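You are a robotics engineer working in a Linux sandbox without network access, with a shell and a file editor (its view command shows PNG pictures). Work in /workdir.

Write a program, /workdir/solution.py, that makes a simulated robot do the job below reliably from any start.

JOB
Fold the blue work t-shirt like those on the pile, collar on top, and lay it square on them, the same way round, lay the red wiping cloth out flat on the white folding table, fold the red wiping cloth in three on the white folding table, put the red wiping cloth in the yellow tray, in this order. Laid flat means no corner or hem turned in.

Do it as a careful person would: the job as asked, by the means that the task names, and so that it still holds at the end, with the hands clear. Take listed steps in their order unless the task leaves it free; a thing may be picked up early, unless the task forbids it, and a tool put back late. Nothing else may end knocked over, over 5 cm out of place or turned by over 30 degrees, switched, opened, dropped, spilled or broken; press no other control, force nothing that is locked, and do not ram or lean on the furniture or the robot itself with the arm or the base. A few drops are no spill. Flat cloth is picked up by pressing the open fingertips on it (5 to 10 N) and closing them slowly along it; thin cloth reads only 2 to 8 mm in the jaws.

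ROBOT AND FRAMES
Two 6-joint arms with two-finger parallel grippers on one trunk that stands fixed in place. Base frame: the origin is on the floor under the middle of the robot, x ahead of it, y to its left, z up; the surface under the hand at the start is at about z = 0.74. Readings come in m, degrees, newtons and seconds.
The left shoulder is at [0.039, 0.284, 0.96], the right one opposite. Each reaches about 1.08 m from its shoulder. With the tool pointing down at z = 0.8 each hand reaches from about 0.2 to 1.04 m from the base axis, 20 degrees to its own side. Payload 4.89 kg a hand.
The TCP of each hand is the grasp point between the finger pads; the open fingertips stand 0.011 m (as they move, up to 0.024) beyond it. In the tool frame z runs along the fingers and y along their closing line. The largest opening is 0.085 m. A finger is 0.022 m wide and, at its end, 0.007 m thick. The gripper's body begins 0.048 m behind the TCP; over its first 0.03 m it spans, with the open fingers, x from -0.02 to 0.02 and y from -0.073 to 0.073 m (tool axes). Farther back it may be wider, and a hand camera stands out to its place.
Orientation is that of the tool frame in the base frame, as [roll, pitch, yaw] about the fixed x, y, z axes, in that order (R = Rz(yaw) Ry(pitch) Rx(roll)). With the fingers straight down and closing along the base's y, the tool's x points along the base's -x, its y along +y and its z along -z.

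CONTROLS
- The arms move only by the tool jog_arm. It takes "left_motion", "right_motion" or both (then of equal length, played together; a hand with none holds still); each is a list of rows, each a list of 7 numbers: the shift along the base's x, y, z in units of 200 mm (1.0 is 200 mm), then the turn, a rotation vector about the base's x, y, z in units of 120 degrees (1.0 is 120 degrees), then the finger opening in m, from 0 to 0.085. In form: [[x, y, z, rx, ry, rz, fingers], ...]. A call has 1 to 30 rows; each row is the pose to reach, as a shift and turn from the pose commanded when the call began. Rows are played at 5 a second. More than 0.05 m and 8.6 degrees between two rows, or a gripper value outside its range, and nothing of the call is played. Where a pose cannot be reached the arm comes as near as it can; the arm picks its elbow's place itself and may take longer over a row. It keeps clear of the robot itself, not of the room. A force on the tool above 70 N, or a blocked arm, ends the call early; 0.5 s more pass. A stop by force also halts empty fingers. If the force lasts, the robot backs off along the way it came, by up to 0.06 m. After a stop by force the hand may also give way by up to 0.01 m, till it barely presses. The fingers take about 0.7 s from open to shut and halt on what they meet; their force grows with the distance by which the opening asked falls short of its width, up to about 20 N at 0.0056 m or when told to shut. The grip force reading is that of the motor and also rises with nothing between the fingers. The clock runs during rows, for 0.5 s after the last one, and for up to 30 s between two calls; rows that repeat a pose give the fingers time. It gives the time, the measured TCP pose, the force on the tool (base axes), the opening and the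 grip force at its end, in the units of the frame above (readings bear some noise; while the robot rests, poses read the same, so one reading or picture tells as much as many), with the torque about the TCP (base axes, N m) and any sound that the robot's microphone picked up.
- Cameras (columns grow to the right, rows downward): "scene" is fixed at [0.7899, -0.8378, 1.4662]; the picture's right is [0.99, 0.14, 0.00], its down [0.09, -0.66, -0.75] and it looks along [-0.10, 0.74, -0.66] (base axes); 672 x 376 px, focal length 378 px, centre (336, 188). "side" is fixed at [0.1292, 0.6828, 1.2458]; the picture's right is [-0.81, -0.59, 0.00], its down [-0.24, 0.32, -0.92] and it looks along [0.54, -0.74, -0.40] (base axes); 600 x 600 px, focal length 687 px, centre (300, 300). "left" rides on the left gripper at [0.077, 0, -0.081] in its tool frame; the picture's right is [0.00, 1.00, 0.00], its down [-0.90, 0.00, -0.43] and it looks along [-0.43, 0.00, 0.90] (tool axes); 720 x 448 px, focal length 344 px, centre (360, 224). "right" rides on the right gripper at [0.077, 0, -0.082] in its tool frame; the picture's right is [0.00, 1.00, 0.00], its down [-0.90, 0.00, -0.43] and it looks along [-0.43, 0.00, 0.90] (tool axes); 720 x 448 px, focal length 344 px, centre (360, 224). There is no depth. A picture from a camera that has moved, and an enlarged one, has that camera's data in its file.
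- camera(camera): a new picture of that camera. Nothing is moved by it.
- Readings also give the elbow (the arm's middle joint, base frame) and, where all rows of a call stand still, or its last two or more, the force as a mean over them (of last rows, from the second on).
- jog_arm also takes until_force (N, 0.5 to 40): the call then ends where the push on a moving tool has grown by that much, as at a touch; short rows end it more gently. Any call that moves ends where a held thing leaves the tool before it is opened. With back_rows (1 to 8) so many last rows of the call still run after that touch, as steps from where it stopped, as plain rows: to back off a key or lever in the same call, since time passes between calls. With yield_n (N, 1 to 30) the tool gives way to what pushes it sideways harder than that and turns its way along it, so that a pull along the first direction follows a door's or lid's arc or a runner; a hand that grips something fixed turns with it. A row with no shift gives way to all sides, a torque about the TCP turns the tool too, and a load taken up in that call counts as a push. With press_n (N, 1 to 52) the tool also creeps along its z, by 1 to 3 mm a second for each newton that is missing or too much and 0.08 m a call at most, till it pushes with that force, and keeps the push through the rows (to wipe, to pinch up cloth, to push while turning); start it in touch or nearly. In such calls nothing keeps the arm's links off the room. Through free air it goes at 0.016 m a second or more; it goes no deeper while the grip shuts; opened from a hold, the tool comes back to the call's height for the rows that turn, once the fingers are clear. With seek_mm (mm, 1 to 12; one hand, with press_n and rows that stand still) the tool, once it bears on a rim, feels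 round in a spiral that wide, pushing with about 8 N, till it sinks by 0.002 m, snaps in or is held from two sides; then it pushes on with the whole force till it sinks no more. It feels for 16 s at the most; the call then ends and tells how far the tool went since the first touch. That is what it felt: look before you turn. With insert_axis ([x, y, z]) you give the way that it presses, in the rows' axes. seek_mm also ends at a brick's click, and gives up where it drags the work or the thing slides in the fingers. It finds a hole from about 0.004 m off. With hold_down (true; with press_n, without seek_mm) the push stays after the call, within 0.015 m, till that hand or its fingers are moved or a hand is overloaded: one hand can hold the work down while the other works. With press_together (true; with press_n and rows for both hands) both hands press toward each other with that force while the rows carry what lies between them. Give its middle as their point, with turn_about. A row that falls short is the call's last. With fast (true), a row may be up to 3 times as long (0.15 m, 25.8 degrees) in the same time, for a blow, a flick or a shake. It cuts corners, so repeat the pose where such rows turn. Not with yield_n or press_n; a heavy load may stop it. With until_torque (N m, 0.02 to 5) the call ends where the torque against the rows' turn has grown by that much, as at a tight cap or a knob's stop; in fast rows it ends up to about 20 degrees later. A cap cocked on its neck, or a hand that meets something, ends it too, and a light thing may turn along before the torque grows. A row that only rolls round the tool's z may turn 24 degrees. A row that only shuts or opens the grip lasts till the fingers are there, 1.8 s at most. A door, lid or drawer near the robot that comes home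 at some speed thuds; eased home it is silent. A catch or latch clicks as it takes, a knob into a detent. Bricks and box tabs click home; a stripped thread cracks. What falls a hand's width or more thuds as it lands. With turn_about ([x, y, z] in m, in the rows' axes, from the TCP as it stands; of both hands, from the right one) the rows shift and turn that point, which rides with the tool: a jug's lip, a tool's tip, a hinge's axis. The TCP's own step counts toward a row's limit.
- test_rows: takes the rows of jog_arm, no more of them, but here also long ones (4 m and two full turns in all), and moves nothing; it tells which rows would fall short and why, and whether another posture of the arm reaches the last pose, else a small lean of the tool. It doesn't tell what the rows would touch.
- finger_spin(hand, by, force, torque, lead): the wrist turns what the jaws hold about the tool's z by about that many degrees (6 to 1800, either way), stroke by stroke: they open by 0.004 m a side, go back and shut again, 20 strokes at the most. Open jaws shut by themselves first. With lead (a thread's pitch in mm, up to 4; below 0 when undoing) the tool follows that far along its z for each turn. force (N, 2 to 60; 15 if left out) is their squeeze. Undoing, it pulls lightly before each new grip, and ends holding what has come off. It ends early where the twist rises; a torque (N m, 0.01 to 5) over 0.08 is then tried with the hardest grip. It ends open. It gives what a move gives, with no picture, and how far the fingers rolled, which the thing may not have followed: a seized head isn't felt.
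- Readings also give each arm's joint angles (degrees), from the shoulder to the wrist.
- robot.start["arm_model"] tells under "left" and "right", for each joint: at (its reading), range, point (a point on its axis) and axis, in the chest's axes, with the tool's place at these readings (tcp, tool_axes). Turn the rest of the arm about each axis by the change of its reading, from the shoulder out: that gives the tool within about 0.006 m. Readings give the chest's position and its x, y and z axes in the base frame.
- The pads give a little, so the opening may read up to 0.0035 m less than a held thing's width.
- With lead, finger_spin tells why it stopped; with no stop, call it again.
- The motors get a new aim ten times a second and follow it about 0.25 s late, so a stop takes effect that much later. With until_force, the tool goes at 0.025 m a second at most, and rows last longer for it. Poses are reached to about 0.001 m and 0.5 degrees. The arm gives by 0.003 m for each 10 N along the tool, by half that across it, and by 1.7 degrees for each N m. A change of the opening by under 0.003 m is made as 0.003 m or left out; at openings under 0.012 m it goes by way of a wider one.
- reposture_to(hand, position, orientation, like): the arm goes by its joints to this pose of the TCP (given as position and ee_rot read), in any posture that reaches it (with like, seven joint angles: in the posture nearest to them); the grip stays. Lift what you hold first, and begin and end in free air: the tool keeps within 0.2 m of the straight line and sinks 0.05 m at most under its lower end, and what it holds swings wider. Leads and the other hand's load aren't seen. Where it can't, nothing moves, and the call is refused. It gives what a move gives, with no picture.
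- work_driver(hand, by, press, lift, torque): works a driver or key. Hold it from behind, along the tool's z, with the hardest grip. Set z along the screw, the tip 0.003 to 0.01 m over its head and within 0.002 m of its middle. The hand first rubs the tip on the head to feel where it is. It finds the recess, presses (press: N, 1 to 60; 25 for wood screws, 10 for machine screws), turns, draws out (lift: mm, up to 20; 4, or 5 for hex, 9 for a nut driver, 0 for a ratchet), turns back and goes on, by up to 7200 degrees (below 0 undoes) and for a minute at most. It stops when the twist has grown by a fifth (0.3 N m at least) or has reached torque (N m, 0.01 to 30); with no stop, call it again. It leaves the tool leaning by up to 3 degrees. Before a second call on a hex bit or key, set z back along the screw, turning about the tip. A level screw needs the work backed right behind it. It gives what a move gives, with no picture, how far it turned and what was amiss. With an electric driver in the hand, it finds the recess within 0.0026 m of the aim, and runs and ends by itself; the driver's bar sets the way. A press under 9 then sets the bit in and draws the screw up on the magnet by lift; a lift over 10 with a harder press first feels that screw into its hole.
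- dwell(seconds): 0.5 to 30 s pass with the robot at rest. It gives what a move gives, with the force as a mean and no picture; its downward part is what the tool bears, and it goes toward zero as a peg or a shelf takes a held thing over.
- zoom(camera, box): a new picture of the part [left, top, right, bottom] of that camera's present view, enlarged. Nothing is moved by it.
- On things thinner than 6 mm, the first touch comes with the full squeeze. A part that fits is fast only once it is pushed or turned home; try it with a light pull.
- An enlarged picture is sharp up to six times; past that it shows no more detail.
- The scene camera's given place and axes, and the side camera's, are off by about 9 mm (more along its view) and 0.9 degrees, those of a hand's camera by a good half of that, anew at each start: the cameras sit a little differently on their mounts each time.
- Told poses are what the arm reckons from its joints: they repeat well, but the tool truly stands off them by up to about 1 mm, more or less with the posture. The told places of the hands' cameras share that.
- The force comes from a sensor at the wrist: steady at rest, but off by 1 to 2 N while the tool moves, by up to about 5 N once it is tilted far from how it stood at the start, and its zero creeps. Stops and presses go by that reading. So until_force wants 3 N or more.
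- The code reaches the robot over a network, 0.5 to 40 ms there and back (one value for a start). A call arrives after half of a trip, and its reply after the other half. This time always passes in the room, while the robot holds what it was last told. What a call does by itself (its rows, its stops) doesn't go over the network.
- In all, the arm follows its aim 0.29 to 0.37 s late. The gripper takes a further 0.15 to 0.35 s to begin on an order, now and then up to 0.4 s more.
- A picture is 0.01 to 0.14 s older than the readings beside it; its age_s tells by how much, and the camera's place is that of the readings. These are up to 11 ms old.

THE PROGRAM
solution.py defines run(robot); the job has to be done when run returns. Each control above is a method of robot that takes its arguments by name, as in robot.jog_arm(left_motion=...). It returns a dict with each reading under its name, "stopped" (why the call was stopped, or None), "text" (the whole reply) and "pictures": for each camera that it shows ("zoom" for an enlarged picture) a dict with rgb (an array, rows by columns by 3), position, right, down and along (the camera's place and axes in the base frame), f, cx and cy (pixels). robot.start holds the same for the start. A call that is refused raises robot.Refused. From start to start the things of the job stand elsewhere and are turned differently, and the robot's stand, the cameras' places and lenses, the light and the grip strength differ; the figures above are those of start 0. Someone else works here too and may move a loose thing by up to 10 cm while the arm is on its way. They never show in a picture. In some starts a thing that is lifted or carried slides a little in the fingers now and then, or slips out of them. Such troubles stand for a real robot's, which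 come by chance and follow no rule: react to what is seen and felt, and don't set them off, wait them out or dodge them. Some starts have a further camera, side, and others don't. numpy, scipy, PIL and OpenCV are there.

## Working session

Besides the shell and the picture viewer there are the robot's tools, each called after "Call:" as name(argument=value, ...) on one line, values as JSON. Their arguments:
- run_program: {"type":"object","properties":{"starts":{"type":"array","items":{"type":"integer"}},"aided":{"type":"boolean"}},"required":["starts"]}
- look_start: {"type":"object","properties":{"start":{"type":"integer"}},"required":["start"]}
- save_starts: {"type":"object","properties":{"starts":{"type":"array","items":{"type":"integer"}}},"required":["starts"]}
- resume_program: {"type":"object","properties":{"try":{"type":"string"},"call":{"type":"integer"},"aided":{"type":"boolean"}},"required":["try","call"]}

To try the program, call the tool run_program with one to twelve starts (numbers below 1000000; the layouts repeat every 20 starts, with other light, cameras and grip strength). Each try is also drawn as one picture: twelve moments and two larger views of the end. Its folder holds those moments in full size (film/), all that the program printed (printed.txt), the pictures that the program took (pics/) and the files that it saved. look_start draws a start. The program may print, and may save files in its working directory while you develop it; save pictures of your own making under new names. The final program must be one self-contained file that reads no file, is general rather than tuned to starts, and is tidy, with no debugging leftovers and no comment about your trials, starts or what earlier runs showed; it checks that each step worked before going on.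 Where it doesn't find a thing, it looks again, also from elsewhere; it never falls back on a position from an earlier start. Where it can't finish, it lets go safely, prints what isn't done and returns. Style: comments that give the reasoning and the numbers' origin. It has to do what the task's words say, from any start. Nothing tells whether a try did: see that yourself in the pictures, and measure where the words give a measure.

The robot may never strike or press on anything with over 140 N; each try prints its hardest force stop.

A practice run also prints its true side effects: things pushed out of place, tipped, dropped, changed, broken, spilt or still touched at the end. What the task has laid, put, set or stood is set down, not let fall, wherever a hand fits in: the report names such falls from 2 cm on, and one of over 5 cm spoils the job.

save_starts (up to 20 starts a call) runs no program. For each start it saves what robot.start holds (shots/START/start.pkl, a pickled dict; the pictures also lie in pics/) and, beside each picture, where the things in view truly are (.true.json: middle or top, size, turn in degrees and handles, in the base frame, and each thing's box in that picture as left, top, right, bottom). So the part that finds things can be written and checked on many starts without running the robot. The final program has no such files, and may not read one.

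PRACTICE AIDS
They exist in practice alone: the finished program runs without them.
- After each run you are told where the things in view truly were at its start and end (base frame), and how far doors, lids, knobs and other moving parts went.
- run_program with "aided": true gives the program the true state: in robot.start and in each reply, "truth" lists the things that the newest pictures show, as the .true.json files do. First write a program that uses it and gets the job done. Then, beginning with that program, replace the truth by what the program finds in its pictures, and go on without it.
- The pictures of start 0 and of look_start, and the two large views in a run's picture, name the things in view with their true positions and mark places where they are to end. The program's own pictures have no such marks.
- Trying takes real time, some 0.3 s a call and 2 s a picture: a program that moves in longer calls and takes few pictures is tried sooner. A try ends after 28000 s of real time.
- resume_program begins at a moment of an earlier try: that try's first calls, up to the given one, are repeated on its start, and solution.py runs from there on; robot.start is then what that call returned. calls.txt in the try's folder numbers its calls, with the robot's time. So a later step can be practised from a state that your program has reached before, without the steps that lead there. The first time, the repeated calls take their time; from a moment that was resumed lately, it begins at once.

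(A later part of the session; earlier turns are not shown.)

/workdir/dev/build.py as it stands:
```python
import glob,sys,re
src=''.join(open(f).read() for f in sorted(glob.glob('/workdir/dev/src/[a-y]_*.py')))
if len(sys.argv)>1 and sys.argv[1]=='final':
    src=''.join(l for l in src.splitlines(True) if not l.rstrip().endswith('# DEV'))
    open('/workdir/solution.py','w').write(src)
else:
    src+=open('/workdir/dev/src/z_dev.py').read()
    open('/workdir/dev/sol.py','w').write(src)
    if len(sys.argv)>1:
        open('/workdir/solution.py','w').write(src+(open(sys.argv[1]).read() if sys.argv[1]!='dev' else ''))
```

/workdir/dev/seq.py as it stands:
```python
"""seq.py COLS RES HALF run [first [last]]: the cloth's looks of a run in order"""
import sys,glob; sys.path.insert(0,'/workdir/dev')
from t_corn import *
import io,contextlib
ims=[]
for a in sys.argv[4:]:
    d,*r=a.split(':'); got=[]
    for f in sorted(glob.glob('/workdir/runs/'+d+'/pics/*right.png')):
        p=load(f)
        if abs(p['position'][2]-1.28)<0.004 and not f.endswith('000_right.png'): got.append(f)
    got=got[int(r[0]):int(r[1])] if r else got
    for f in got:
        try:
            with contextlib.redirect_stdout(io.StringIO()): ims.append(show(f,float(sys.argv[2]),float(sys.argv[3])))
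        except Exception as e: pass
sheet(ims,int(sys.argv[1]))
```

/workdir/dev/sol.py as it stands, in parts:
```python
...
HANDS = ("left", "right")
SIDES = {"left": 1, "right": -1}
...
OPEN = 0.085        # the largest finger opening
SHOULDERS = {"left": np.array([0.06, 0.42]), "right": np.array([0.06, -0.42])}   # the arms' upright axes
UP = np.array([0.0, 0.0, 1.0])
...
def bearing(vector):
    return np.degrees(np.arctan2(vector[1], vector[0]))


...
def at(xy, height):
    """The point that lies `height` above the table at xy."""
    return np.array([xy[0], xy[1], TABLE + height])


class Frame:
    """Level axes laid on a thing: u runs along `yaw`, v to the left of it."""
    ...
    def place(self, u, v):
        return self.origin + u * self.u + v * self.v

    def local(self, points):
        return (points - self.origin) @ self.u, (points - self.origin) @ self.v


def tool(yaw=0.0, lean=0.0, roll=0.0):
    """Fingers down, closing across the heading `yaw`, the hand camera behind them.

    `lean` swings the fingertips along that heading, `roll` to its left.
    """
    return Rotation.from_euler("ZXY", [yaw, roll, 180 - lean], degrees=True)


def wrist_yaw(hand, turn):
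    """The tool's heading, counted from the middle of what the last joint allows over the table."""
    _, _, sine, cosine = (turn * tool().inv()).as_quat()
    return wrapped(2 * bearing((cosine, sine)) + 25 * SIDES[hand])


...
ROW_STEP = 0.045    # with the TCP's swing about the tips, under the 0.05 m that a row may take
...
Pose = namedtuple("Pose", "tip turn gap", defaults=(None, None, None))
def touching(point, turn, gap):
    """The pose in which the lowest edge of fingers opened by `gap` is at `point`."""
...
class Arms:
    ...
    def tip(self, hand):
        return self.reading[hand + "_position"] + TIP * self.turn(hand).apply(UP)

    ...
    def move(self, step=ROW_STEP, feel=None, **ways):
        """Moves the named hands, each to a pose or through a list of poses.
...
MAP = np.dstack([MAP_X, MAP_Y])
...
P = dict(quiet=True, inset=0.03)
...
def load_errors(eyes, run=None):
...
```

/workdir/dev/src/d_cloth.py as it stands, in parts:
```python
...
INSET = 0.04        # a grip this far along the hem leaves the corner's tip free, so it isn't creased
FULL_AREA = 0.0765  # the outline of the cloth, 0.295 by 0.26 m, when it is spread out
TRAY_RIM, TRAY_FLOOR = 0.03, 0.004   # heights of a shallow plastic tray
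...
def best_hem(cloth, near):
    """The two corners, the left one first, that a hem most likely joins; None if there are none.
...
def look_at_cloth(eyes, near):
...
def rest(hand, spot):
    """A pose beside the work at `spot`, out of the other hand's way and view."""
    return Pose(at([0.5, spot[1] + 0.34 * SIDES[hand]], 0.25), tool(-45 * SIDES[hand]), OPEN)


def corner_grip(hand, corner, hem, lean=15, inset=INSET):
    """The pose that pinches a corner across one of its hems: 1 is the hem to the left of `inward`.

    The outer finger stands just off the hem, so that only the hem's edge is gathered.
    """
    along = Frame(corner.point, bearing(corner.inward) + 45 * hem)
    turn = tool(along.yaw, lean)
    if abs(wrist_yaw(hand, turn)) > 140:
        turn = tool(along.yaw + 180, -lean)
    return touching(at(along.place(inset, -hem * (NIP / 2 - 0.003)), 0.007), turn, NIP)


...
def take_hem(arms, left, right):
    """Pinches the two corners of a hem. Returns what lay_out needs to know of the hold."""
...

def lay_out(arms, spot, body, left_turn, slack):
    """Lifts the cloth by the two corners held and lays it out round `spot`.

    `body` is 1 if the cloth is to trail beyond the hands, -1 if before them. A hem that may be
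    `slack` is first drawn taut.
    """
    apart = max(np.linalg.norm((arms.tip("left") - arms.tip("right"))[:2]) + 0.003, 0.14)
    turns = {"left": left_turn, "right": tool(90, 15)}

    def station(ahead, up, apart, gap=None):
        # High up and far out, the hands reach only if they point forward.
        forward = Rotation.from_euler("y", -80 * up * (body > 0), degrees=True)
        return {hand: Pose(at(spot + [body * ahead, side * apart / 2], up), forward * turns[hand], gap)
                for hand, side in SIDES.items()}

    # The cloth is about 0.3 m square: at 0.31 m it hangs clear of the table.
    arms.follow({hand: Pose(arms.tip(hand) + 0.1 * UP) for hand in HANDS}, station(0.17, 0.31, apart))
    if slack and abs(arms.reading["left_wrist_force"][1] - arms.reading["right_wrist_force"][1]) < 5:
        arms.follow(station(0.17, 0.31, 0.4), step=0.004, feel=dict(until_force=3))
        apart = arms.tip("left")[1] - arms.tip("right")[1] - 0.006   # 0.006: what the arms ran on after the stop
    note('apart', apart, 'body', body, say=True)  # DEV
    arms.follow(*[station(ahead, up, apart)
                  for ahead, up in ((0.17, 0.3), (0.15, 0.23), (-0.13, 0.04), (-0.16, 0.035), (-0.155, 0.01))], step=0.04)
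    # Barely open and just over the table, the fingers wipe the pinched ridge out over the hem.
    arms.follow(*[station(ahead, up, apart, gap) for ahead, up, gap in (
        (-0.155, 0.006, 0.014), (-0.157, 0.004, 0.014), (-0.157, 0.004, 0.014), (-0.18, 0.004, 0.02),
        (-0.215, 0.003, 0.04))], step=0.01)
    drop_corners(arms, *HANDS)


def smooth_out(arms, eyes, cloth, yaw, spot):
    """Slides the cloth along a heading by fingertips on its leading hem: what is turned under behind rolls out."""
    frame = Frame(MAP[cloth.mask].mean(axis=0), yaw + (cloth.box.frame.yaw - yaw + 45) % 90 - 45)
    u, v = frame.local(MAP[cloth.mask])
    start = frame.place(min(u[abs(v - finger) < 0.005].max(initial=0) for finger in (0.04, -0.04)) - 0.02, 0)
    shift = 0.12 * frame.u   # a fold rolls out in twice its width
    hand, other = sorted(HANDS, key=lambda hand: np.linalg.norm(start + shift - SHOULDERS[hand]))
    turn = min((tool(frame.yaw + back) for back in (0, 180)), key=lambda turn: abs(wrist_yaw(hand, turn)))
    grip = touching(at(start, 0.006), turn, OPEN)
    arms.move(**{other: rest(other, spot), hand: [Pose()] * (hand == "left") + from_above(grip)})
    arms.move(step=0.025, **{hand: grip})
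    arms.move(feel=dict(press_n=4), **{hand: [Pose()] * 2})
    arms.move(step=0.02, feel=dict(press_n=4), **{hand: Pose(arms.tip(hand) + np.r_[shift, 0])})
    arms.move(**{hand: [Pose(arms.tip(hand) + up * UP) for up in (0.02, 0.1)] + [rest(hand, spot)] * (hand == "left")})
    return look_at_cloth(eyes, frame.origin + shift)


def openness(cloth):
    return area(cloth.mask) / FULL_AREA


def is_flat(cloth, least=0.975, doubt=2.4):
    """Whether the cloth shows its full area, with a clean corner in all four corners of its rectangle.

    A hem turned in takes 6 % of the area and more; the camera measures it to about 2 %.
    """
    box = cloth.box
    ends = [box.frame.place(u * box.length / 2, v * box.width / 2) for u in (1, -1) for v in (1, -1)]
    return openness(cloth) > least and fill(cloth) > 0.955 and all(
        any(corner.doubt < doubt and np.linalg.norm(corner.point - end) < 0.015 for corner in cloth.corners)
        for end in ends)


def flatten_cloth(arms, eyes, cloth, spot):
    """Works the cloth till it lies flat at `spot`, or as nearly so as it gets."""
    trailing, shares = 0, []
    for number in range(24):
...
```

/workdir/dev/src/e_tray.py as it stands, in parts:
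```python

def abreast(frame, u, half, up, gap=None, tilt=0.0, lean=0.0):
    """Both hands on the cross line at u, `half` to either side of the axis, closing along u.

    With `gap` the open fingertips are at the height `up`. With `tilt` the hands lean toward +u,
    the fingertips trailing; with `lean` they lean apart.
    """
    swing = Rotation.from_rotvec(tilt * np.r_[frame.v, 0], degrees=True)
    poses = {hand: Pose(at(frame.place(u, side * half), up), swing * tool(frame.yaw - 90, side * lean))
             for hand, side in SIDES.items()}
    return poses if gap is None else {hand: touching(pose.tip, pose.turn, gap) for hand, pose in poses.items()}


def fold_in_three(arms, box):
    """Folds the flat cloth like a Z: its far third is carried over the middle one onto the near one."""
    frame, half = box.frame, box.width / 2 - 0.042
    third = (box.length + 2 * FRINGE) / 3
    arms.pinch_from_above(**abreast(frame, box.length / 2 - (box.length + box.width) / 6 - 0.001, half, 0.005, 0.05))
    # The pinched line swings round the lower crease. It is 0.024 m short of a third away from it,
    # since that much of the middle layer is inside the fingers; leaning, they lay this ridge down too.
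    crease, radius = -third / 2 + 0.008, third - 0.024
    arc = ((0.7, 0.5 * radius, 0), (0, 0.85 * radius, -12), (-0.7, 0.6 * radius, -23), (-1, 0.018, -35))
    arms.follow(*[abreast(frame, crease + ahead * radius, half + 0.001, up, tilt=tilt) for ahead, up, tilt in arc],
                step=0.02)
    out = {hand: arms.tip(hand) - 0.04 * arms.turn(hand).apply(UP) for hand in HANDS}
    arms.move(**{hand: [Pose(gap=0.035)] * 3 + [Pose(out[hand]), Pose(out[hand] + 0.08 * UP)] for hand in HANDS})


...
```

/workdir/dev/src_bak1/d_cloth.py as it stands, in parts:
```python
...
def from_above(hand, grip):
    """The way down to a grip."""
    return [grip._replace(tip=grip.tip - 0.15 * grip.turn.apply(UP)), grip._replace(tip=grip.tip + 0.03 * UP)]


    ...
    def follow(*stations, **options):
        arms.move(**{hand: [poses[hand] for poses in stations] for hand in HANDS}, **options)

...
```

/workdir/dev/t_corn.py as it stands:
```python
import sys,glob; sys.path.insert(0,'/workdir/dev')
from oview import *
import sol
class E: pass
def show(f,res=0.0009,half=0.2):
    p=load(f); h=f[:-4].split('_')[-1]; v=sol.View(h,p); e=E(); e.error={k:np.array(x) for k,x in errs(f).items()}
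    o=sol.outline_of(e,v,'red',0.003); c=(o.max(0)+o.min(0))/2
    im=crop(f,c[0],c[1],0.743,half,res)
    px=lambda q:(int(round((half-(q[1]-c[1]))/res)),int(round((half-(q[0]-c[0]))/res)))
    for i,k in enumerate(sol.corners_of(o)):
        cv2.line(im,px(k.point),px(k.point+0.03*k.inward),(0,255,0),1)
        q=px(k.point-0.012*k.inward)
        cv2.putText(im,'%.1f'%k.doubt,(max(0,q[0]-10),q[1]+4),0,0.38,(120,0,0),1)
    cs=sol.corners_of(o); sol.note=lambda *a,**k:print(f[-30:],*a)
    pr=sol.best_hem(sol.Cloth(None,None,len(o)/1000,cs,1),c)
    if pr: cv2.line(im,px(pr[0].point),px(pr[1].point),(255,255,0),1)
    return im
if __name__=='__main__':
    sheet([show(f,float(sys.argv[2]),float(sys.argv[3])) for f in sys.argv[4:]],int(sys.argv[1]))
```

View /workdir/dev/m.png

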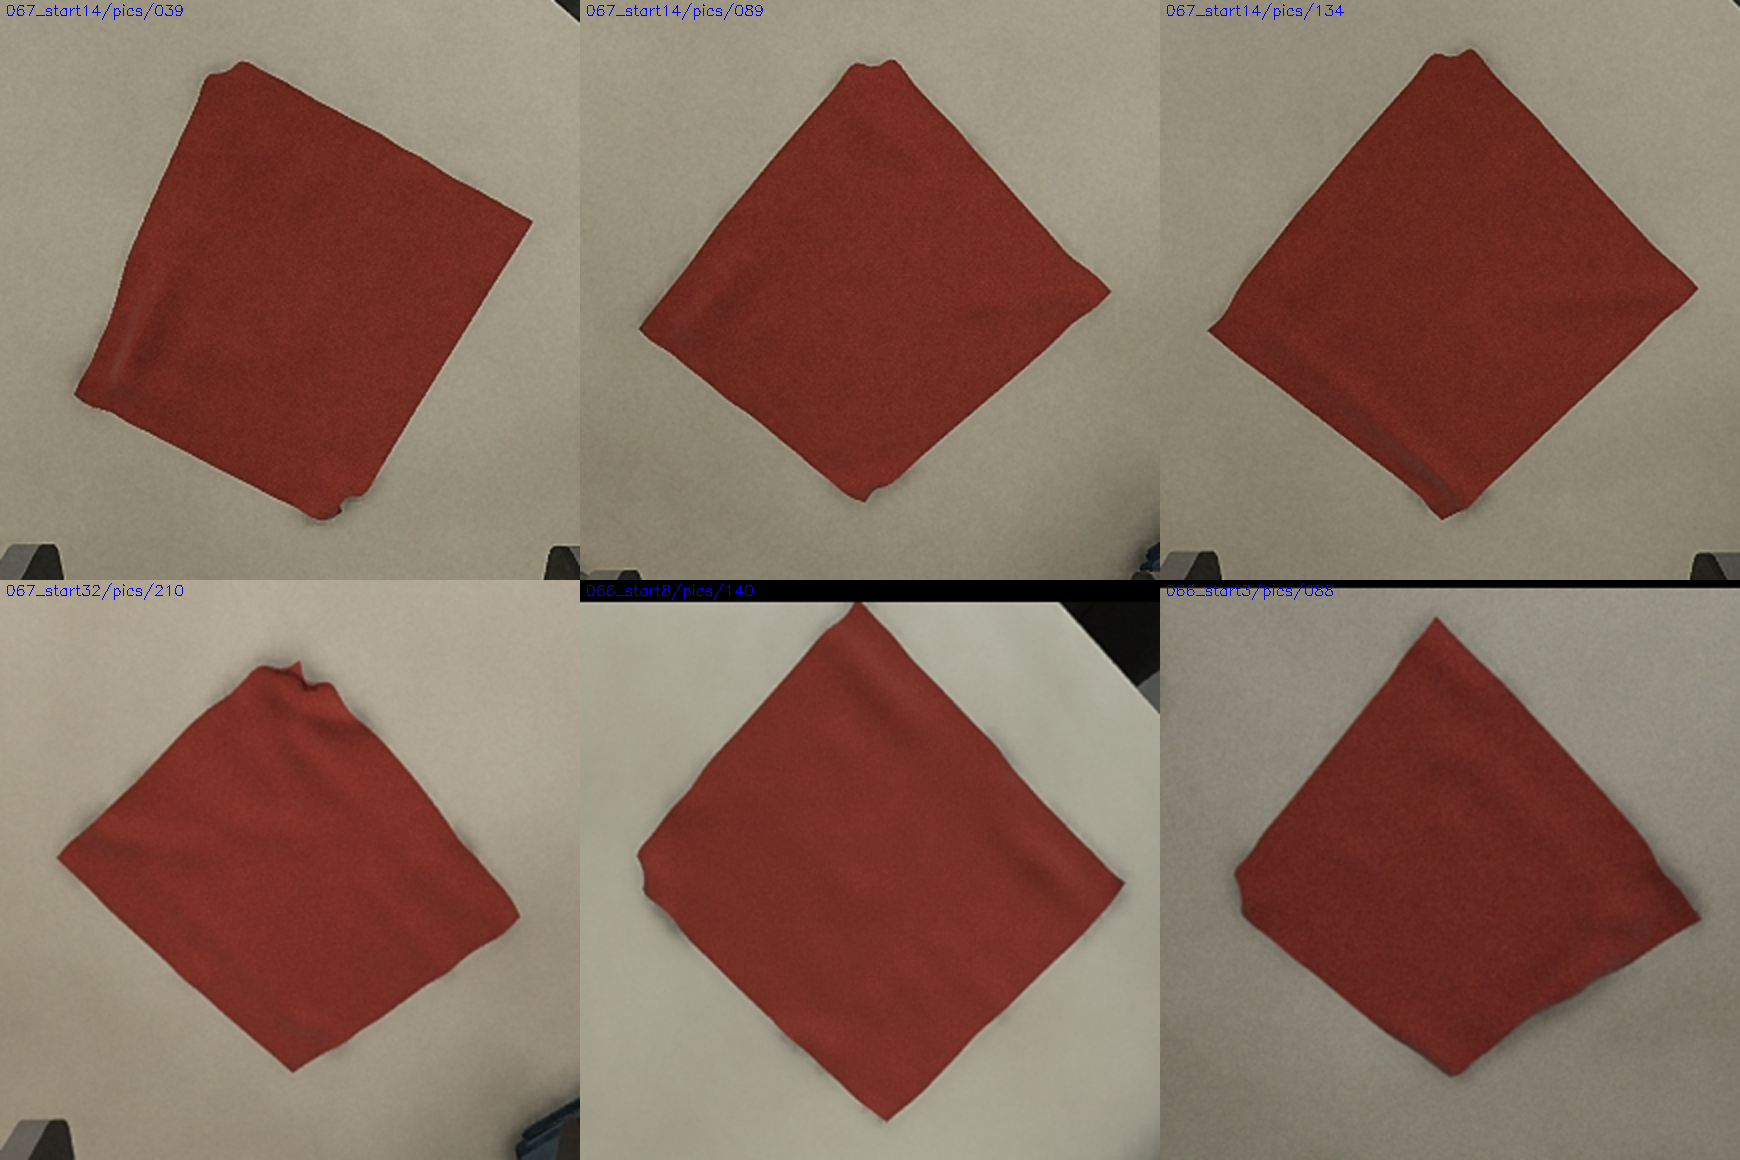

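```bash
cd /workdir; python3 - <<'E'
p='dev/src/d_cloth.py'; s=open(p).read()
t=open('dev/src/e_tray.py').read()
a=t.index("def abreast"); b=t.index("def fold_in_three"); ab=t[a:b]; open('dev/src/e_tray.py','w').write(t[:a]+t[b:])
s=s.replace("def corner_grip",ab+"def corner_grip",1)
a=s.index("def smooth_out"); b=s.index("def openness")
s=s[:a]+'''def smooth_out(arms, eyes, cloth, yaw, spot):
    """Slides the cloth along a heading by fingertips on its leading edge: what is turned under behind rolls out."""
    frame = Frame(MAP[cloth.mask].mean(axis=0), yaw)
    u, v = frame.local(MAP[cloth.mask])
    start = frame.place(min(u[abs(v - finger) < 0.005].max(initial=0) for finger in (0.04, -0.04)) - 0.02, 0)
    shift = 0.12 * frame.u   # a fold rolls out in twice its width
    hand, other = sorted(HANDS, key=lambda hand: np.linalg.norm(start + shift - SHOULDERS[hand]))
    turn = min((tool(frame.yaw + back) for back in (0, 180)), key=lambda turn: abs(wrist_yaw(hand, turn)))
    grip = touching(at(start, 0.006), turn, OPEN)
    arms.move(**{other: rest(other, spot), hand: [Pose()] * (hand == "left") + from_above(grip)})
    arms.move(step=0.025, **{hand: grip})
    arms.move(feel=LIGHTLY, **{hand: [Pose()] * 2})
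    arms.move(step=0.02, feel=LIGHTLY, **{hand: Pose(arms.tip(hand) + np.r_[shift, 0])})
    arms.move(**{hand: [Pose(arms.tip(hand) + up * UP) for up in (0.02, 0.1)] + [rest(hand, spot)] * (hand == "left")})
    return look_at_cloth(eyes, frame.origin + shift)


def slide_round(arms, eyes, cloth, turn, goal):
    """Turns the spread cloth by `turn` degrees and brings it to `goal`, with both hands' fingertips laid on it."""
    middle = MAP[cloth.mask].mean(axis=0)

    def station(share, up):
        return abreast(Frame(middle + share * (goal - middle), (share - 0.5) * turn), 0, 0.1, up, OPEN, lean=8)

    grips = station(0, 0.006)
    arms.move(**{hand: from_above(grip) for hand, grip in grips.items()})
    arms.move(step=0.025, **grips)
    arms.move(feel=LIGHTLY, **{hand: [Pose()] * 2 for hand in HANDS})
    up = 0.006 + np.mean([arms.tip(hand)[2] - grips[hand].tip[2] for hand in HANDS])
    arms.follow(*[station(share, up) for share in np.linspace(0, 1, 16)[1:]], step=0.025, feel=LIGHTLY)
    arms.follow(*[{hand: Pose(arms.tip(hand) + up * UP) for hand in HANDS} for up in (0.02, 0.1)])
    arms.move(left=rest("left", goal))
    return look_at_cloth(eyes, goal)


'''+s[b:]
s=s.replace("FULL_AREA =","LIGHTLY = dict(press_n=4, insert_axis=[0, 0, -1])   # enough for the fingertips to take spread cloth along\nFULL_AREA =",1)
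open(p,'w').write(s)
E
grep -n "^cloth" runs/067_start14/log.txt | sed -n 5,8p | cut -c1-150; grep -n "" runs/067_start14/log.txt | grep -B3 "^[0-9]*:cloth" | grep real | sed -n 1,14p | cut -c1-60; grep camera runs/067_start14/calls.txt | head -10 | tr '\n' ' '
cat > dev/e11.py <<'E'

@guarded
def run(arms, eyes):
    load_errors(eyes); P['quiet'] = False
    spot = np.array([0.63, 0.06])
    cloth = look_at_cloth(eyes, spot)
    def worst(cloth):
        box = cloth.box
        ends = [box.frame.place(u * box.length / 2, v * box.width / 2) for u in (1, -1) for v in (1, -1)]
        return max(ends, key=lambda e: np.linalg.norm(MAP[cloth.mask] - e, axis=1).min())
    cloth = smooth_out(arms, eyes, cloth, bearing(cloth.box.frame.origin - worst(cloth)), spot)
    cloth = slide_round(arms, eyes, cloth, 90 - cloth.box.frame.yaw, spot)
    cloth = smooth_out(arms, eyes, cloth, bearing(cloth.box.frame.origin - worst(cloth)), spot)
    for _ in range(2):
        body, turn = take_hem(arms, *best_hem(cloth, worst(cloth)))
        lay_out(arms, spot, body, turn, False); arms.move(left=rest('left', spot))
        cloth = look_at_cloth(eyes, spot)
        cloth = smooth_out(arms, eyes, cloth, bearing(cloth.box.frame.origin - worst(cloth)), spot)
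    cloth = slide_round(arms, eyes, cloth, -90 - cloth.box.frame.yaw, spot)
E
python3 dev/build.py dev/e11.py
```

```text
56:cloth [ 0.618 -0.051] area 0.0764 box 6.5 0.294 0.268 fill 0.968 shade 0.95 corners 0.3 1.3 1.4 3.2
69:cloth [ 0.558 -0.   ] area 0.0747 box -3.5 0.293 0.266 fill 0.96 shade 0.92 corners 0.9 1.9 3.0 3.0
78:cloth [ 0.671 -0.009] area 0.0764 box -2.25 0.297 0.264 fill 0.974 shade 0.94 corners 1.1 1.5 2.4 3.3
87:cloth [0.675 0.098] area 0.0770 box -3. 0.297 0.268 fill 0.968 shade 0.95 corners 0.9 1.2 3.1 3.1
12: 20.7 real   2 rows  2 r [ 0.754 -0.419  1.18 ] err 0.001
14: 23.1 real   3 rows  7 r [ 0.625 -0.192  1.156] err 0.000
26: 53.2 real   4 rows 11 l [0.501 0.352 0.991] err 0.001 F 
27: 56.1 real   5 rows 11 r [ 0.615 -0.025  1.171] err 0.000
35: 64.8 real   1 rows  3 r [ 0.48  -0.035  0.825] err 0.003
36: 67.3 real   2 rows  9 r [ 0.596 -0.024  1.163] err 0.001
44: 79.0 real   2 rows  9 l [0.499 0.352 0.988] err 0.002 F 
45: 82.0 real   2 rows 11 r [0.549 0.054 1.171] err 0.001 F 
53: 90.5 real   2 rows  3 r [ 0.627 -0.164  0.826] err 0.002
54: 93.0 real   2 rows  9 r [ 0.615 -0.053  1.162] err 0.001
66:119.2 real   2 rows  7 l [0.5   0.352 0.99 ] err 0.000 F 
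67:121.9 real   2 rows 10 r [ 0.587 -0.003  1.165] err 0.001
75:130.6 real   2 rows  3 r [ 0.802 -0.016  0.827] err 0.002
76:133.4 real   2 rows 10 r [ 0.628 -0.043  1.17 ] err 0.001
7 19.4 s camera 9 20.7 s camera 11 23.2 s camera 22 56.2 s camera 29 67.3 s camera 36 82.0 s camera 43 93.0 s camera 53 122.0 s camera 60 133.4 s camera 67 148.2 s camera 
```

Call:
resume_program(try="067_start14", call=43, aided=true)

```text
start 14: the program ran to its end; ended at 253 s after 70 calls; force stops 0; side effects: none; picture: runs/068_start14/film.png
truly, at the start (base frame, m): blue work t-shirt middle [0.718, 0.16, 0.742], its own corners (two of the hem, then the upper outer ends) [[0.351, 0.409, 0.742], [0.351, -0.089, 0.742], [0.901, -0.202, 0.741], [0.9, 0.522, 0.741]], the middle of its top edge [1.031, 0.16, 0.742], 100% lying open; red wiping cloth middle [0.583, -0.209, 0.756], its own corners [[0.522, -0.156, 0.741], [0.476, -0.246, 0.741], [0.714, -0.249, 0.741], [0.579, -0.102, 0.741]], 34% lying open; white folding table top [0.705, 0.163, 0.74], turned 90.0 degrees; wiper tray top [0.883, -0.418, 0.744], turned 87.0 degrees; yellow tray middle [0.883, -0.418, 0.755], turned 87.0 degrees; green lead middle [0.571, -0.61, 0.743]; green plug middle [0.461, -0.578, 0.747], turned 90.0 degrees; folded blue t-shirt middle [0.555, 0.613, 0.769], turned -89.0 degrees
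truly, at the end (base frame, m): blue work t-shirt middle [0.824, 0.559, 0.786], its own corners (two of the hem, then the upper outer ends) [[0.783, 0.517, 0.741], [0.865, 0.612, 0.742], [0.855, 0.572, 0.741], [0.772, 0.681, 0.741]], the middle of its top edge [0.883, 0.556, 0.741], 13% lying open; red wiping cloth middle [0.633, 0.059, 0.741], its own corners [[0.475, 0.18, 0.741], [0.516, -0.063, 0.741], [0.786, -0.058, 0.745], [0.766, 0.196, 0.748]], 99% lying open; white folding table top [0.705, 0.163, 0.74], turned 90.0 degrees; wiper tray top [0.883, -0.418, 0.744], turned 87.0 degrees; folded blue t-shirt middle [0.555, 0.613, 0.769], turned -89.0 degrees; folded blue t-shirt middle [0.56, 0.619, 0.75], turned -92.0 degrees
cloth [ 0.618 -0.052] area 0.0764 box 6.5 0.294 0.268 fill 0.97 shade 0.94 corners 0.4 1.3 1.5 3.2
cloth [0.682 0.027] area 0.0764 box 5.75 0.297 0.267 fill 0.966 shade 0.94 corners 0.4 1.4 3.0 5.9
cloth [0.634 0.064] area 0.0766 box -4.25 0.268 0.296 fill 0.967 shade 0.95 corners 0.8 1.6 3.0 3.2
cloth [0.594 0.138] area 0.0766 box 1. 0.266 0.298 fill 0.968 shade 0.94 corners 0.8 1.8 3.7 7.0
apart 0.207 body -1.
cloth [0.732 0.059] area 0.0693 box 0. 0.254 0.296 fill 0.922 shade 0.86 corners 0.5 1.4 1.6 4.9 6.7
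cloth [0.673 0.142] area 0.0771 box 1. 0.265 0.298 fill 0.974 shade 0.94 corners 0.6 0.7 1.6 3.1
apart 0.207 body -1.
cloth [0.731 0.059] area 0.0688 box 1.5 0.246 0.298 fill 0.935 shade 0.88 corners 0.7 1.0 4.0 4.9
cloth [0.69  0.128] area 0.0768 box 3.25 0.265 0.299 fill 0.972 shade 0.93 corners 0.5 1.8 2.3 2.5
cloth [0.634 0.058] area 0.0765 box 4. 0.299 0.263 fill 0.97 shade 0.95 corners 0.7 2.3 2.5 2.9
```

```bash
cd /workdir; python3 dev/cl.py runs/068*; python3 dev/build.py; python3 dev/seq.py 5 0.0013 0.2 068_start14
```

```text
start14 764c3.2(28) 764c5.9(23) 766c3.2(28) 766c7.0(22) L-20 693 771c3.1(31) L-20 688 768c2.5(34) 765c2.9(33)
```

View /workdir/dev/m.png

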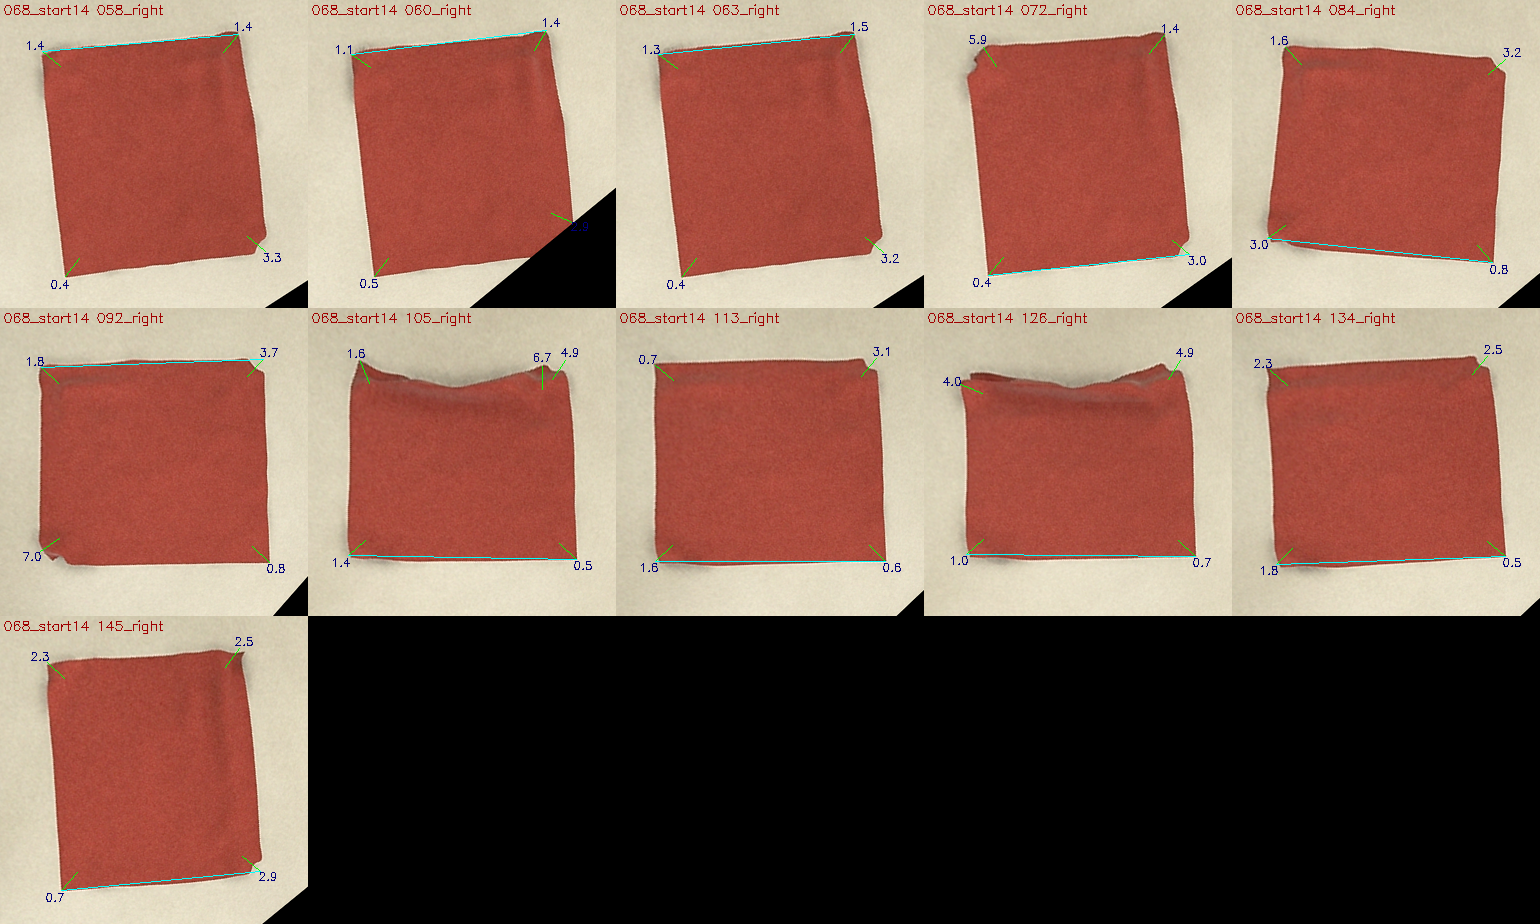

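```bash
cd /workdir; python3 - <<'E'
p='dev/src/d_cloth.py'; s=open(p).read()
s=s.replace("def lay_out(arms, spot, body, left_turn, slack):","def lay_out(arms, spot, body, left_turn, slack, wipe=True):")
s=s.replace("""    arms.follow(*[station(ahead, up, apart, gap) for ahead, up, gap in (
        (-0.155, 0.006, 0.014), (-0.157, 0.004, 0.014), (-0.157, 0.004, 0.014), (-0.18, 0.004, 0.02),
        (-0.215, 0.003, 0.04))], step=0.01)
""","""    if wipe:
        arms.follow(*[station(ahead, up, apart, gap) for ahead, up, gap in (
            (-0.155, 0.006, 0.014), (-0.157, 0.004, 0.014), (-0.157, 0.004, 0.014), (-0.18, 0.004, 0.02),
            (-0.215, 0.003, 0.04))], step=0.01)
""")
s=s.replace("def slide_round",'''def brush_corners(arms, eyes, cloth, end, spot):
    """Strokes the shut fingertips outward over the two far (end 1) or near (-1) corners: tips turned up open."""
    box, strokes = cloth.box, {}
    for hand, side in SIDES.items():
        corner = box.frame.place(end * box.length / 2, side * box.width / 2)
        out = Frame(corner, box.frame.yaw + bearing((end, side)))
        turn = tool((out.yaw + 90) % 180 - 90)
        strokes[hand] = [Pose(at(out.place(along, 0), up), turn, 0.0)
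                         for along, up in ((-0.07, 0.09), (-0.07, 0.03), (-0.07, 0.003), (0.04, 0.003), (0.04, 0.1))]
    for part, step in ((slice(2), ROW_STEP), (slice(2, 4), 0.015), (slice(4, 5), ROW_STEP)):
        arms.move(step, **{hand: stroke[part] for hand, stroke in strokes.items()})
    arms.move(left=rest("left", spot))
    return look_at_cloth(eyes, box.frame.origin)


def slide_round''')
open(p,'w').write(s)
E
cat > dev/e11.py <<'E'

@guarded
def run(arms, eyes):
    load_errors(eyes); P['quiet'] = False
    spot = np.array([0.63, 0.06])
    cloth = look_at_cloth(eyes, np.array([0.62, -0.05]))
    body, turn = take_hem(arms, *best_hem(cloth, cloth.box.frame.origin + [0.14, 0]))
    lay_out(arms, spot, -body, turn, False, False); arms.move(left=rest('left', spot))
    cloth = look_at_cloth(eyes, spot)
    cloth = brush_corners(arms, eyes, cloth, -body, spot)
    for _ in range(2):
        body, turn = take_hem(arms, *best_hem(cloth, cloth.box.frame.origin + [-0.14 * body * (1 - 2 * _), 0]))
        lay_out(arms, spot, body, turn, False); arms.move(left=rest('left', spot))
        cloth = look_at_cloth(eyes, spot)
        cloth = smooth_out(arms, eyes, cloth, cloth.box.frame.yaw + 90 - 90 * body, spot)
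        cloth = brush_corners(arms, eyes, cloth, body, spot)
        if is_flat(cloth): break
E
python3 dev/build.py dev/e11.py
```

```text
(no output)
```

Call:
resume_program(try="067_start14", call=43, aided=true)

```text
start 14: the program ran to its end; ended at 248 s after 65 calls; force stops 0; side effects: none; picture: runs/069_start14/film.png
truly, at the start (base frame, m): blue work t-shirt middle [0.718, 0.16, 0.742], its own corners (two of the hem, then the upper outer ends) [[0.351, 0.409, 0.742], [0.351, -0.089, 0.742], [0.901, -0.202, 0.741], [0.9, 0.522, 0.741]], the middle of its top edge [1.031, 0.16, 0.742], 100% lying open; red wiping cloth middle [0.583, -0.209, 0.756], its own corners [[0.522, -0.156, 0.741], [0.476, -0.246, 0.741], [0.714, -0.249, 0.741], [0.579, -0.102, 0.741]], 34% lying open; white folding table top [0.705, 0.163, 0.74], turned 90.0 degrees; wiper tray top [0.883, -0.418, 0.744], turned 87.0 degrees; yellow tray middle [0.883, -0.418, 0.755], turned 87.0 degrees; green lead middle [0.571, -0.61, 0.743]; green plug middle [0.461, -0.578, 0.747], turned 90.0 degrees; folded blue t-shirt middle [0.555, 0.613, 0.769], turned -89.0 degrees
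truly, at the end (base frame, m): blue work t-shirt middle [0.824, 0.559, 0.786], its own corners (two of the hem, then the upper outer ends) [[0.783, 0.517, 0.741], [0.865, 0.612, 0.742], [0.855, 0.572, 0.741], [0.772, 0.681, 0.741]], the middle of its top edge [0.883, 0.556, 0.741], 13% lying open; red wiping cloth middle [0.738, 0.012, 0.742], its own corners [[0.838, 0.148, 0.741], [0.876, -0.089, 0.755], [0.596, -0.124, 0.741], [0.593, 0.134, 0.741]], 92% lying open; white folding table top [0.705, 0.163, 0.74], turned 90.0 degrees; wiper tray top [0.883, -0.418, 0.744], turned 87.0 degrees; folded blue t-shirt middle [0.555, 0.613, 0.769], turned -89.0 degrees; folded blue t-shirt middle [0.56, 0.619, 0.75], turned -92.0 degrees
cloth [ 0.618 -0.052] area 0.0763 box 6.5 0.294 0.268 fill 0.968 shade 0.95 corners 0.4 1.4 1.5 3.2
apart 0.174 body 1.
cloth [0.574 0.066] area 0.0661 box 2.5 0.255 0.268 fill 0.966 shade 0.95 corners 0.3 0.9 1.1 1.7
cloth [0.617 0.028] area 0.0676 box 1.5 0.259 0.267 fill 0.98 shade 0.96 corners 0.6 0.6 1.0 1.5
apart 0.185 body -1.
cloth [0.702 0.053] area 0.0713 box 3. 0.282 0.268 fill 0.942 shade 0.91 corners 1.0 1.9 2.0 4.7
cloth [0.702 0.053] area 0.0716 box 3.25 0.283 0.268 fill 0.943 shade 0.91 corners 1.1 1.4 2.0 4.4
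cloth [0.644 0.1  ] area 0.0720 box 2.25 0.28 0.268 fill 0.962 shade 0.94 corners 0.9 1.0 1.5 1.6
apart 0.177 body 1.
cloth [0.554 0.065] area 0.0718 box 2.25 0.279 0.266 fill 0.966 shade 0.93 corners 0.4 0.9 2.1 3.1
cloth [0.667 0.072] area 0.0719 box 1.75 0.278 0.267 fill 0.97 shade 0.94 corners 0.7 0.7 2.1 4.6
cloth [0.732 0.01 ] area 0.0717 box 2. 0.281 0.269 fill 0.947 shade 0.90 corners 0.6 1.2 1.6 5.5
```

```bash
cd /workdir; python3 dev/cl.py runs/069*; python3 dev/build.py; python3 dev/seq.py 5 0.0013 0.2 069_start14:2:12
```

```text
start14 763c3.2(28) L+17 661 676 L-18 713 716 720 L+17 718 719 717
```

View /workdir/dev/m.png

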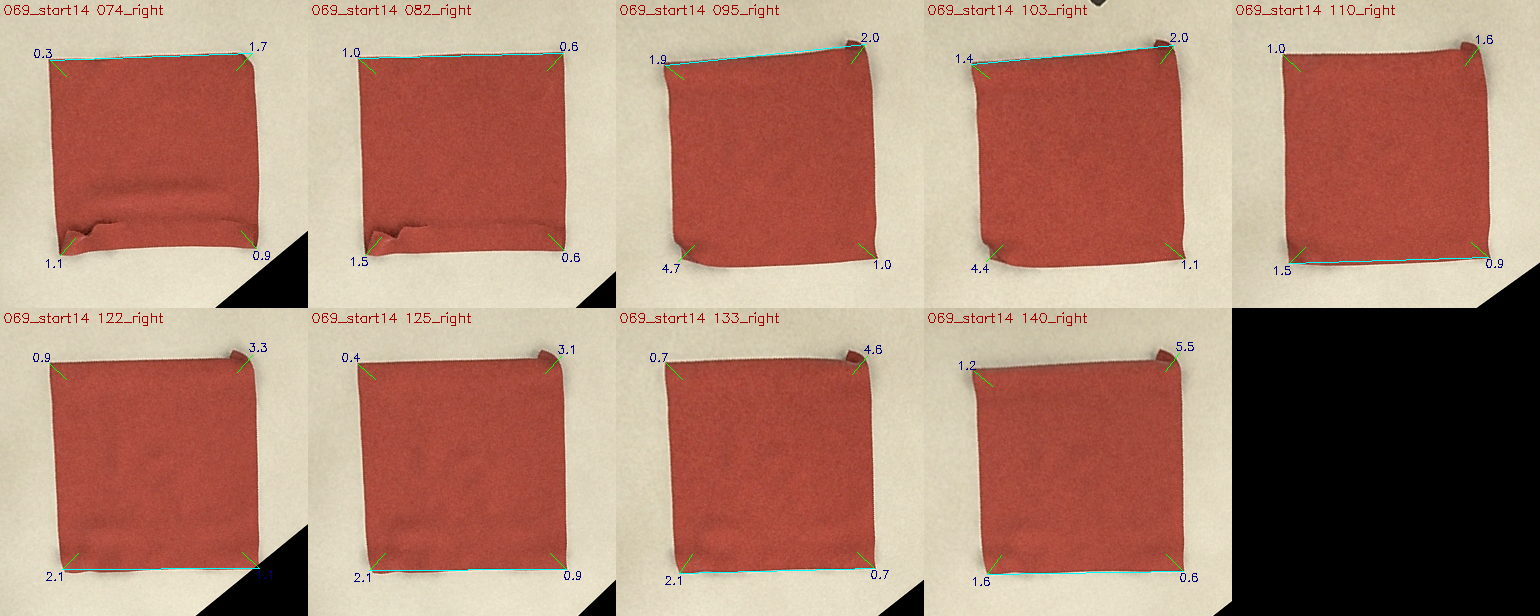

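```bash
cd /workdir; grep camera runs/069_start14/calls.txt | sed -n 7,12p | tr '\n' ' '; grep -B2 "^cloth" runs/069_start14/log.txt | grep real | cut -c1-30 | head -4
cat > dev/e11.py <<'E'

def wipe(arms, eyes, cloth, end, spot):
    box = cloth.box; f = box.frame
    for hand, other in (HANDS, HANDS[::-1]):
        side = SIDES[hand]
        pin = touching(at(f.place(-end * 0.06, -side * 0.07), 0.006), tool(f.yaw - 90, -side * 12), OPEN)
        start = touching(at(f.place(end * (box.length / 2 - 0.06), side * 0.07), 0.006), tool(f.yaw), OPEN)
        arms.move(**{other: from_above(pin), hand: from_above(start)})
        arms.move(step=0.025, **{other: pin, hand: start})
        arms.move(feel=dict(press_n=9, insert_axis=[0, 0, -1], hold_down=True), **{other: [Pose()] * 2})
        light = dict(press_n=2.5, insert_axis=[0, 0, -1])
        arms.move(feel=light, **{hand: [Pose()] * 2})
        arms.move(step=0.015, feel=light, **{hand: Pose(arms.tip(hand) + np.r_[end * 0.12 * f.u, 0])})
        arms.follow(*[{h: Pose(arms.tip(h) + up * UP) for h in HANDS} for up in (0.02, 0.1)])
        arms.move(left=rest('left', spot))
        cloth = look_at_cloth(eyes, f.origin)
    return cloth
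@guarded
def run(arms, eyes):
    load_errors(eyes); P['quiet'] = False
    spot = np.array([0.63, 0.06])
    cloth = look_at_cloth(eyes, np.array([0.617, 0.028]))
    cloth = wipe(arms, eyes, cloth, -1, spot)
    if not is_flat(cloth): cloth = wipe(arms, eyes, cloth, -1, spot)
E
python3 dev/build.py dev/e11.py
```

```text
43 93.0 s camera 45 94.2 s camera 54 119.5 s camera 60 133.6 s camera 70 162.1 s camera 77 176.9 s camera 119.4 real   2 rows  9 r [0.58
133.6 real   3 rows 12 r [0.55
162.0 real   2 rows 11 r [0.58
176.9 real   1 rows  9 r [0.56
```

Call:
resume_program(try="069_start14", call=60, aided=true)

```text
start 14: the program ran to its end; ended at 206 s after 42 calls; force stops 0; side effects: none; picture: runs/070_start14/film.png
truly, at the start (base frame, m): blue work t-shirt middle [0.718, 0.16, 0.742], its own corners (two of the hem, then the upper outer ends) [[0.351, 0.409, 0.742], [0.351, -0.089, 0.742], [0.901, -0.202, 0.741], [0.9, 0.522, 0.741]], the middle of its top edge [1.031, 0.16, 0.742], 100% lying open; red wiping cloth middle [0.583, -0.209, 0.756], its own corners [[0.522, -0.156, 0.741], [0.476, -0.246, 0.741], [0.714, -0.249, 0.741], [0.579, -0.102, 0.741]], 34% lying open; white folding table top [0.705, 0.163, 0.74], turned 90.0 degrees; wiper tray top [0.883, -0.418, 0.744], turned 87.0 degrees; yellow tray middle [0.883, -0.418, 0.755], turned 87.0 degrees; green lead middle [0.571, -0.61, 0.743]; green plug middle [0.461, -0.578, 0.747], turned 90.0 degrees; folded blue t-shirt middle [0.555, 0.613, 0.769], turned -89.0 degrees
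truly, at the end (base frame, m): blue work t-shirt middle [0.824, 0.559, 0.786], its own corners (two of the hem, then the upper outer ends) [[0.783, 0.517, 0.741], [0.865, 0.612, 0.742], [0.855, 0.572, 0.741], [0.772, 0.681, 0.741]], the middle of its top edge [0.883, 0.556, 0.741], 13% lying open; red wiping cloth middle [0.477, 0.016, 0.741], its own corners [[0.65, 0.118, 0.741], [0.584, -0.135, 0.751], [0.303, -0.083, 0.744], [0.367, 0.159, 0.751]], 94% lying open; white folding table top [0.705, 0.163, 0.74], turned 90.0 degrees; wiper tray top [0.883, -0.418, 0.744], turned 87.0 degrees; folded blue t-shirt middle [0.555, 0.613, 0.769], turned -89.0 degrees; folded blue t-shirt middle [0.56, 0.619, 0.75], turned -92.0 degrees
cloth [0.617 0.028] area 0.0678 box 1.5 0.259 0.268 fill 0.979 shade 0.97 corners 0.5 0.8 0.8 1.3
cloth [0.585 0.014] area 0.0700 box 6. 0.306 0.256 fill 0.893 shade 0.88 corners 0.3 0.7 0.8 1.5
cloth [0.541 0.015] area 0.0739 box -5.75 0.296 0.266 fill 0.938 shade 0.92 corners 0.7 0.9 1.0 1.0
cloth [0.516 0.005] area 0.0699 box 2. 0.3 0.261 fill 0.895 shade 0.93 corners 0.6 0.6 0.7 1.3
cloth [0.477 0.017] area 0.0723 box -11. 0.298 0.265 fill 0.913 shade 0.94 corners 0.5 0.8 1.0 1.4
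```

```bash
cd /workdir; python3 dev/cl.py runs/070*; grep press_n runs/070*/log.txt | cut -c1-150 | head -6; python3 dev/build.py; python3 dev/seq.py 5 0.0013 0.2 070_start14:1:12
```

```text
start14 678 700 739c1.0(13) 699 723
142.1 real   2 rows  2 r [ 0.68  -0.037  0.729] err 0.006 F [-1.5, -0.2, 4.3] gap 0.0852 {'press_n': 9, 'insert_axis': [0, 0, -1], 'hold_down': True} 
143.2 real   2 rows  2 l [0.546 0.097 0.731] err 0.001 F [0.5, -0.3, 0.5] gap 0.0852 {'press_n': 2.5, 'insert_axis': [0, 0, -1]}  
145.6 real   6 rows  8 l [0.425 0.093 0.727] err 0.004 F [0.7, -0.1, 0.6] gap 0.0852 {'press_n': 2.5, 'insert_axis': [0, 0, -1]}  
158.9 real   2 rows  2 l [0.675 0.097 0.73 ] err 0.005 F [-0.1, 0.2, 1.4] gap 0.0852 {'press_n': 9, 'insert_axis': [0, 0, -1], 'hold_down': True}  
160.0 real   2 rows  2 r [ 0.549 -0.043  0.73 ] err 0.002 F [0.4, -0.1, 0.1] gap 0.0852 {'press_n': 2.5, 'insert_axis': [0, 0, -1]}  
162.3 real   4 rows  8 r [ 0.429 -0.046  0.728] err 0.002 F [1.1, 0.8, 2.8] gap 0.0852 {'press_n': 2.5, 'insert_axis': [0, 0, -1]}  
```

View /workdir/dev/m.png

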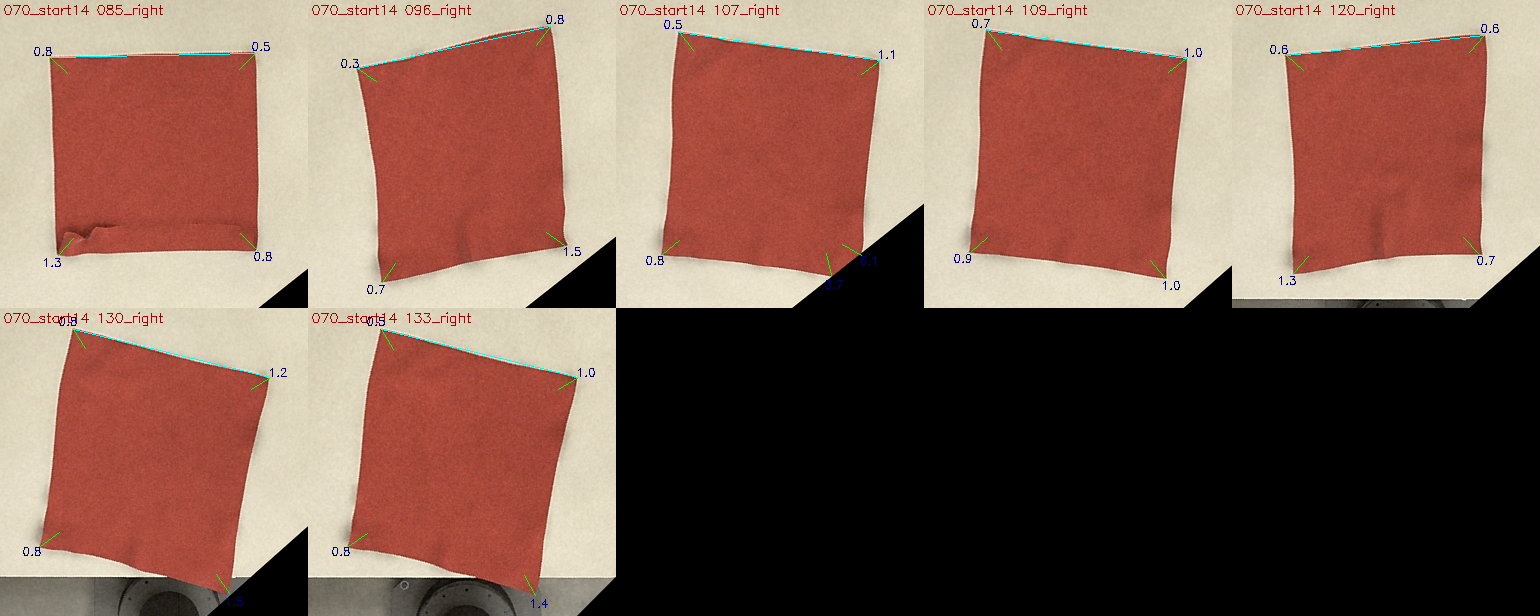

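```bash
cd /workdir; python3 - <<'E'
p='dev/src/d_cloth.py'; s=open(p).read()
a=s.index("def brush_corners"); b=s.index("def slide_round")
s=s[:a]+'''def wipe_corners(arms, eyes, cloth, spot):
    """Wipes outward over each corner while the other hand holds the cloth down: what is turned over on top opens.

    Both hands work on the same side hem, since a pull across the weave would skew the cloth.
    """
    box = cloth.box
    for far, near in (HANDS, HANDS[::-1]):
        ends = {far: 1, near: -1}
        starts = {hand: touching(at(box.frame.place(end * (box.length / 2 - 0.055), SIDES[far] * (box.width / 2 - 0.013)),
                                    0.003), tool(box.frame.yaw, -10 * end), 0.0) for hand, end in ends.items()}
        over = {hand: start._replace(tip=start.tip + 0.03 * UP) for hand, start in starts.items()}
        arms.move(**{far: [over[far]._replace(tip=over[far].tip + 0.08 * UP), over[far]],
                     near: [over[near]._replace(tip=over[near].tip + [-0.03, 0, 0.08]), over[near]]})
        for hand, other in ((far, near), (near, far)):
            arms.move(step=0.025, **starts)
            arms.move(feel=dict(LIGHTLY, press_n=9, hold_down=True), **{other: [Pose()] * 5})
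            stroke = Pose(arms.tip(hand) + np.r_[0.11 * ends[hand] * box.frame.u, 0])
            arms.move(step=0.012, feel=dict(LIGHTLY, press_n=2), **{hand: [Pose(), Pose(), stroke]})
            arms.follow({hand: Pose(arms.tip(hand) + 0.03 * UP) for hand in HANDS}, over)
    arms.follow({hand: Pose(arms.tip(hand) + 0.08 * UP) for hand in HANDS})
    arms.move(left=rest("left", spot))
    return look_at_cloth(eyes, box.frame.origin)


'''+s[b:]
open(p,'w').write(s)
E
cat > dev/e11.py <<'E'

@guarded
def run(arms, eyes):
    load_errors(eyes); P['quiet'] = False
    spot = np.array([0.63, 0.06])
    cloth = look_at_cloth(eyes, np.array([0.7, 0.05]))
    body, turn = take_hem(arms, *best_hem(cloth, cloth.box.frame.origin - [0.14, 0]))
    lay_out(arms, spot, -body, turn, False, False); arms.move(left=rest('left', spot))
    cloth = look_at_cloth(eyes, spot)
    for _ in range(2):
        cloth = wipe_corners(arms, eyes, cloth, spot)
        cloth = slide_round(arms, eyes, cloth, -cloth.box.frame.yaw, spot)
        if is_flat(cloth): break
E
python3 dev/build.py dev/e11.py; tail -3 runs/069_start14/calls.txt
```

```text
106 245.1 s jog_arm
107 248.0 s jog_arm
108 248.0 s camera
```

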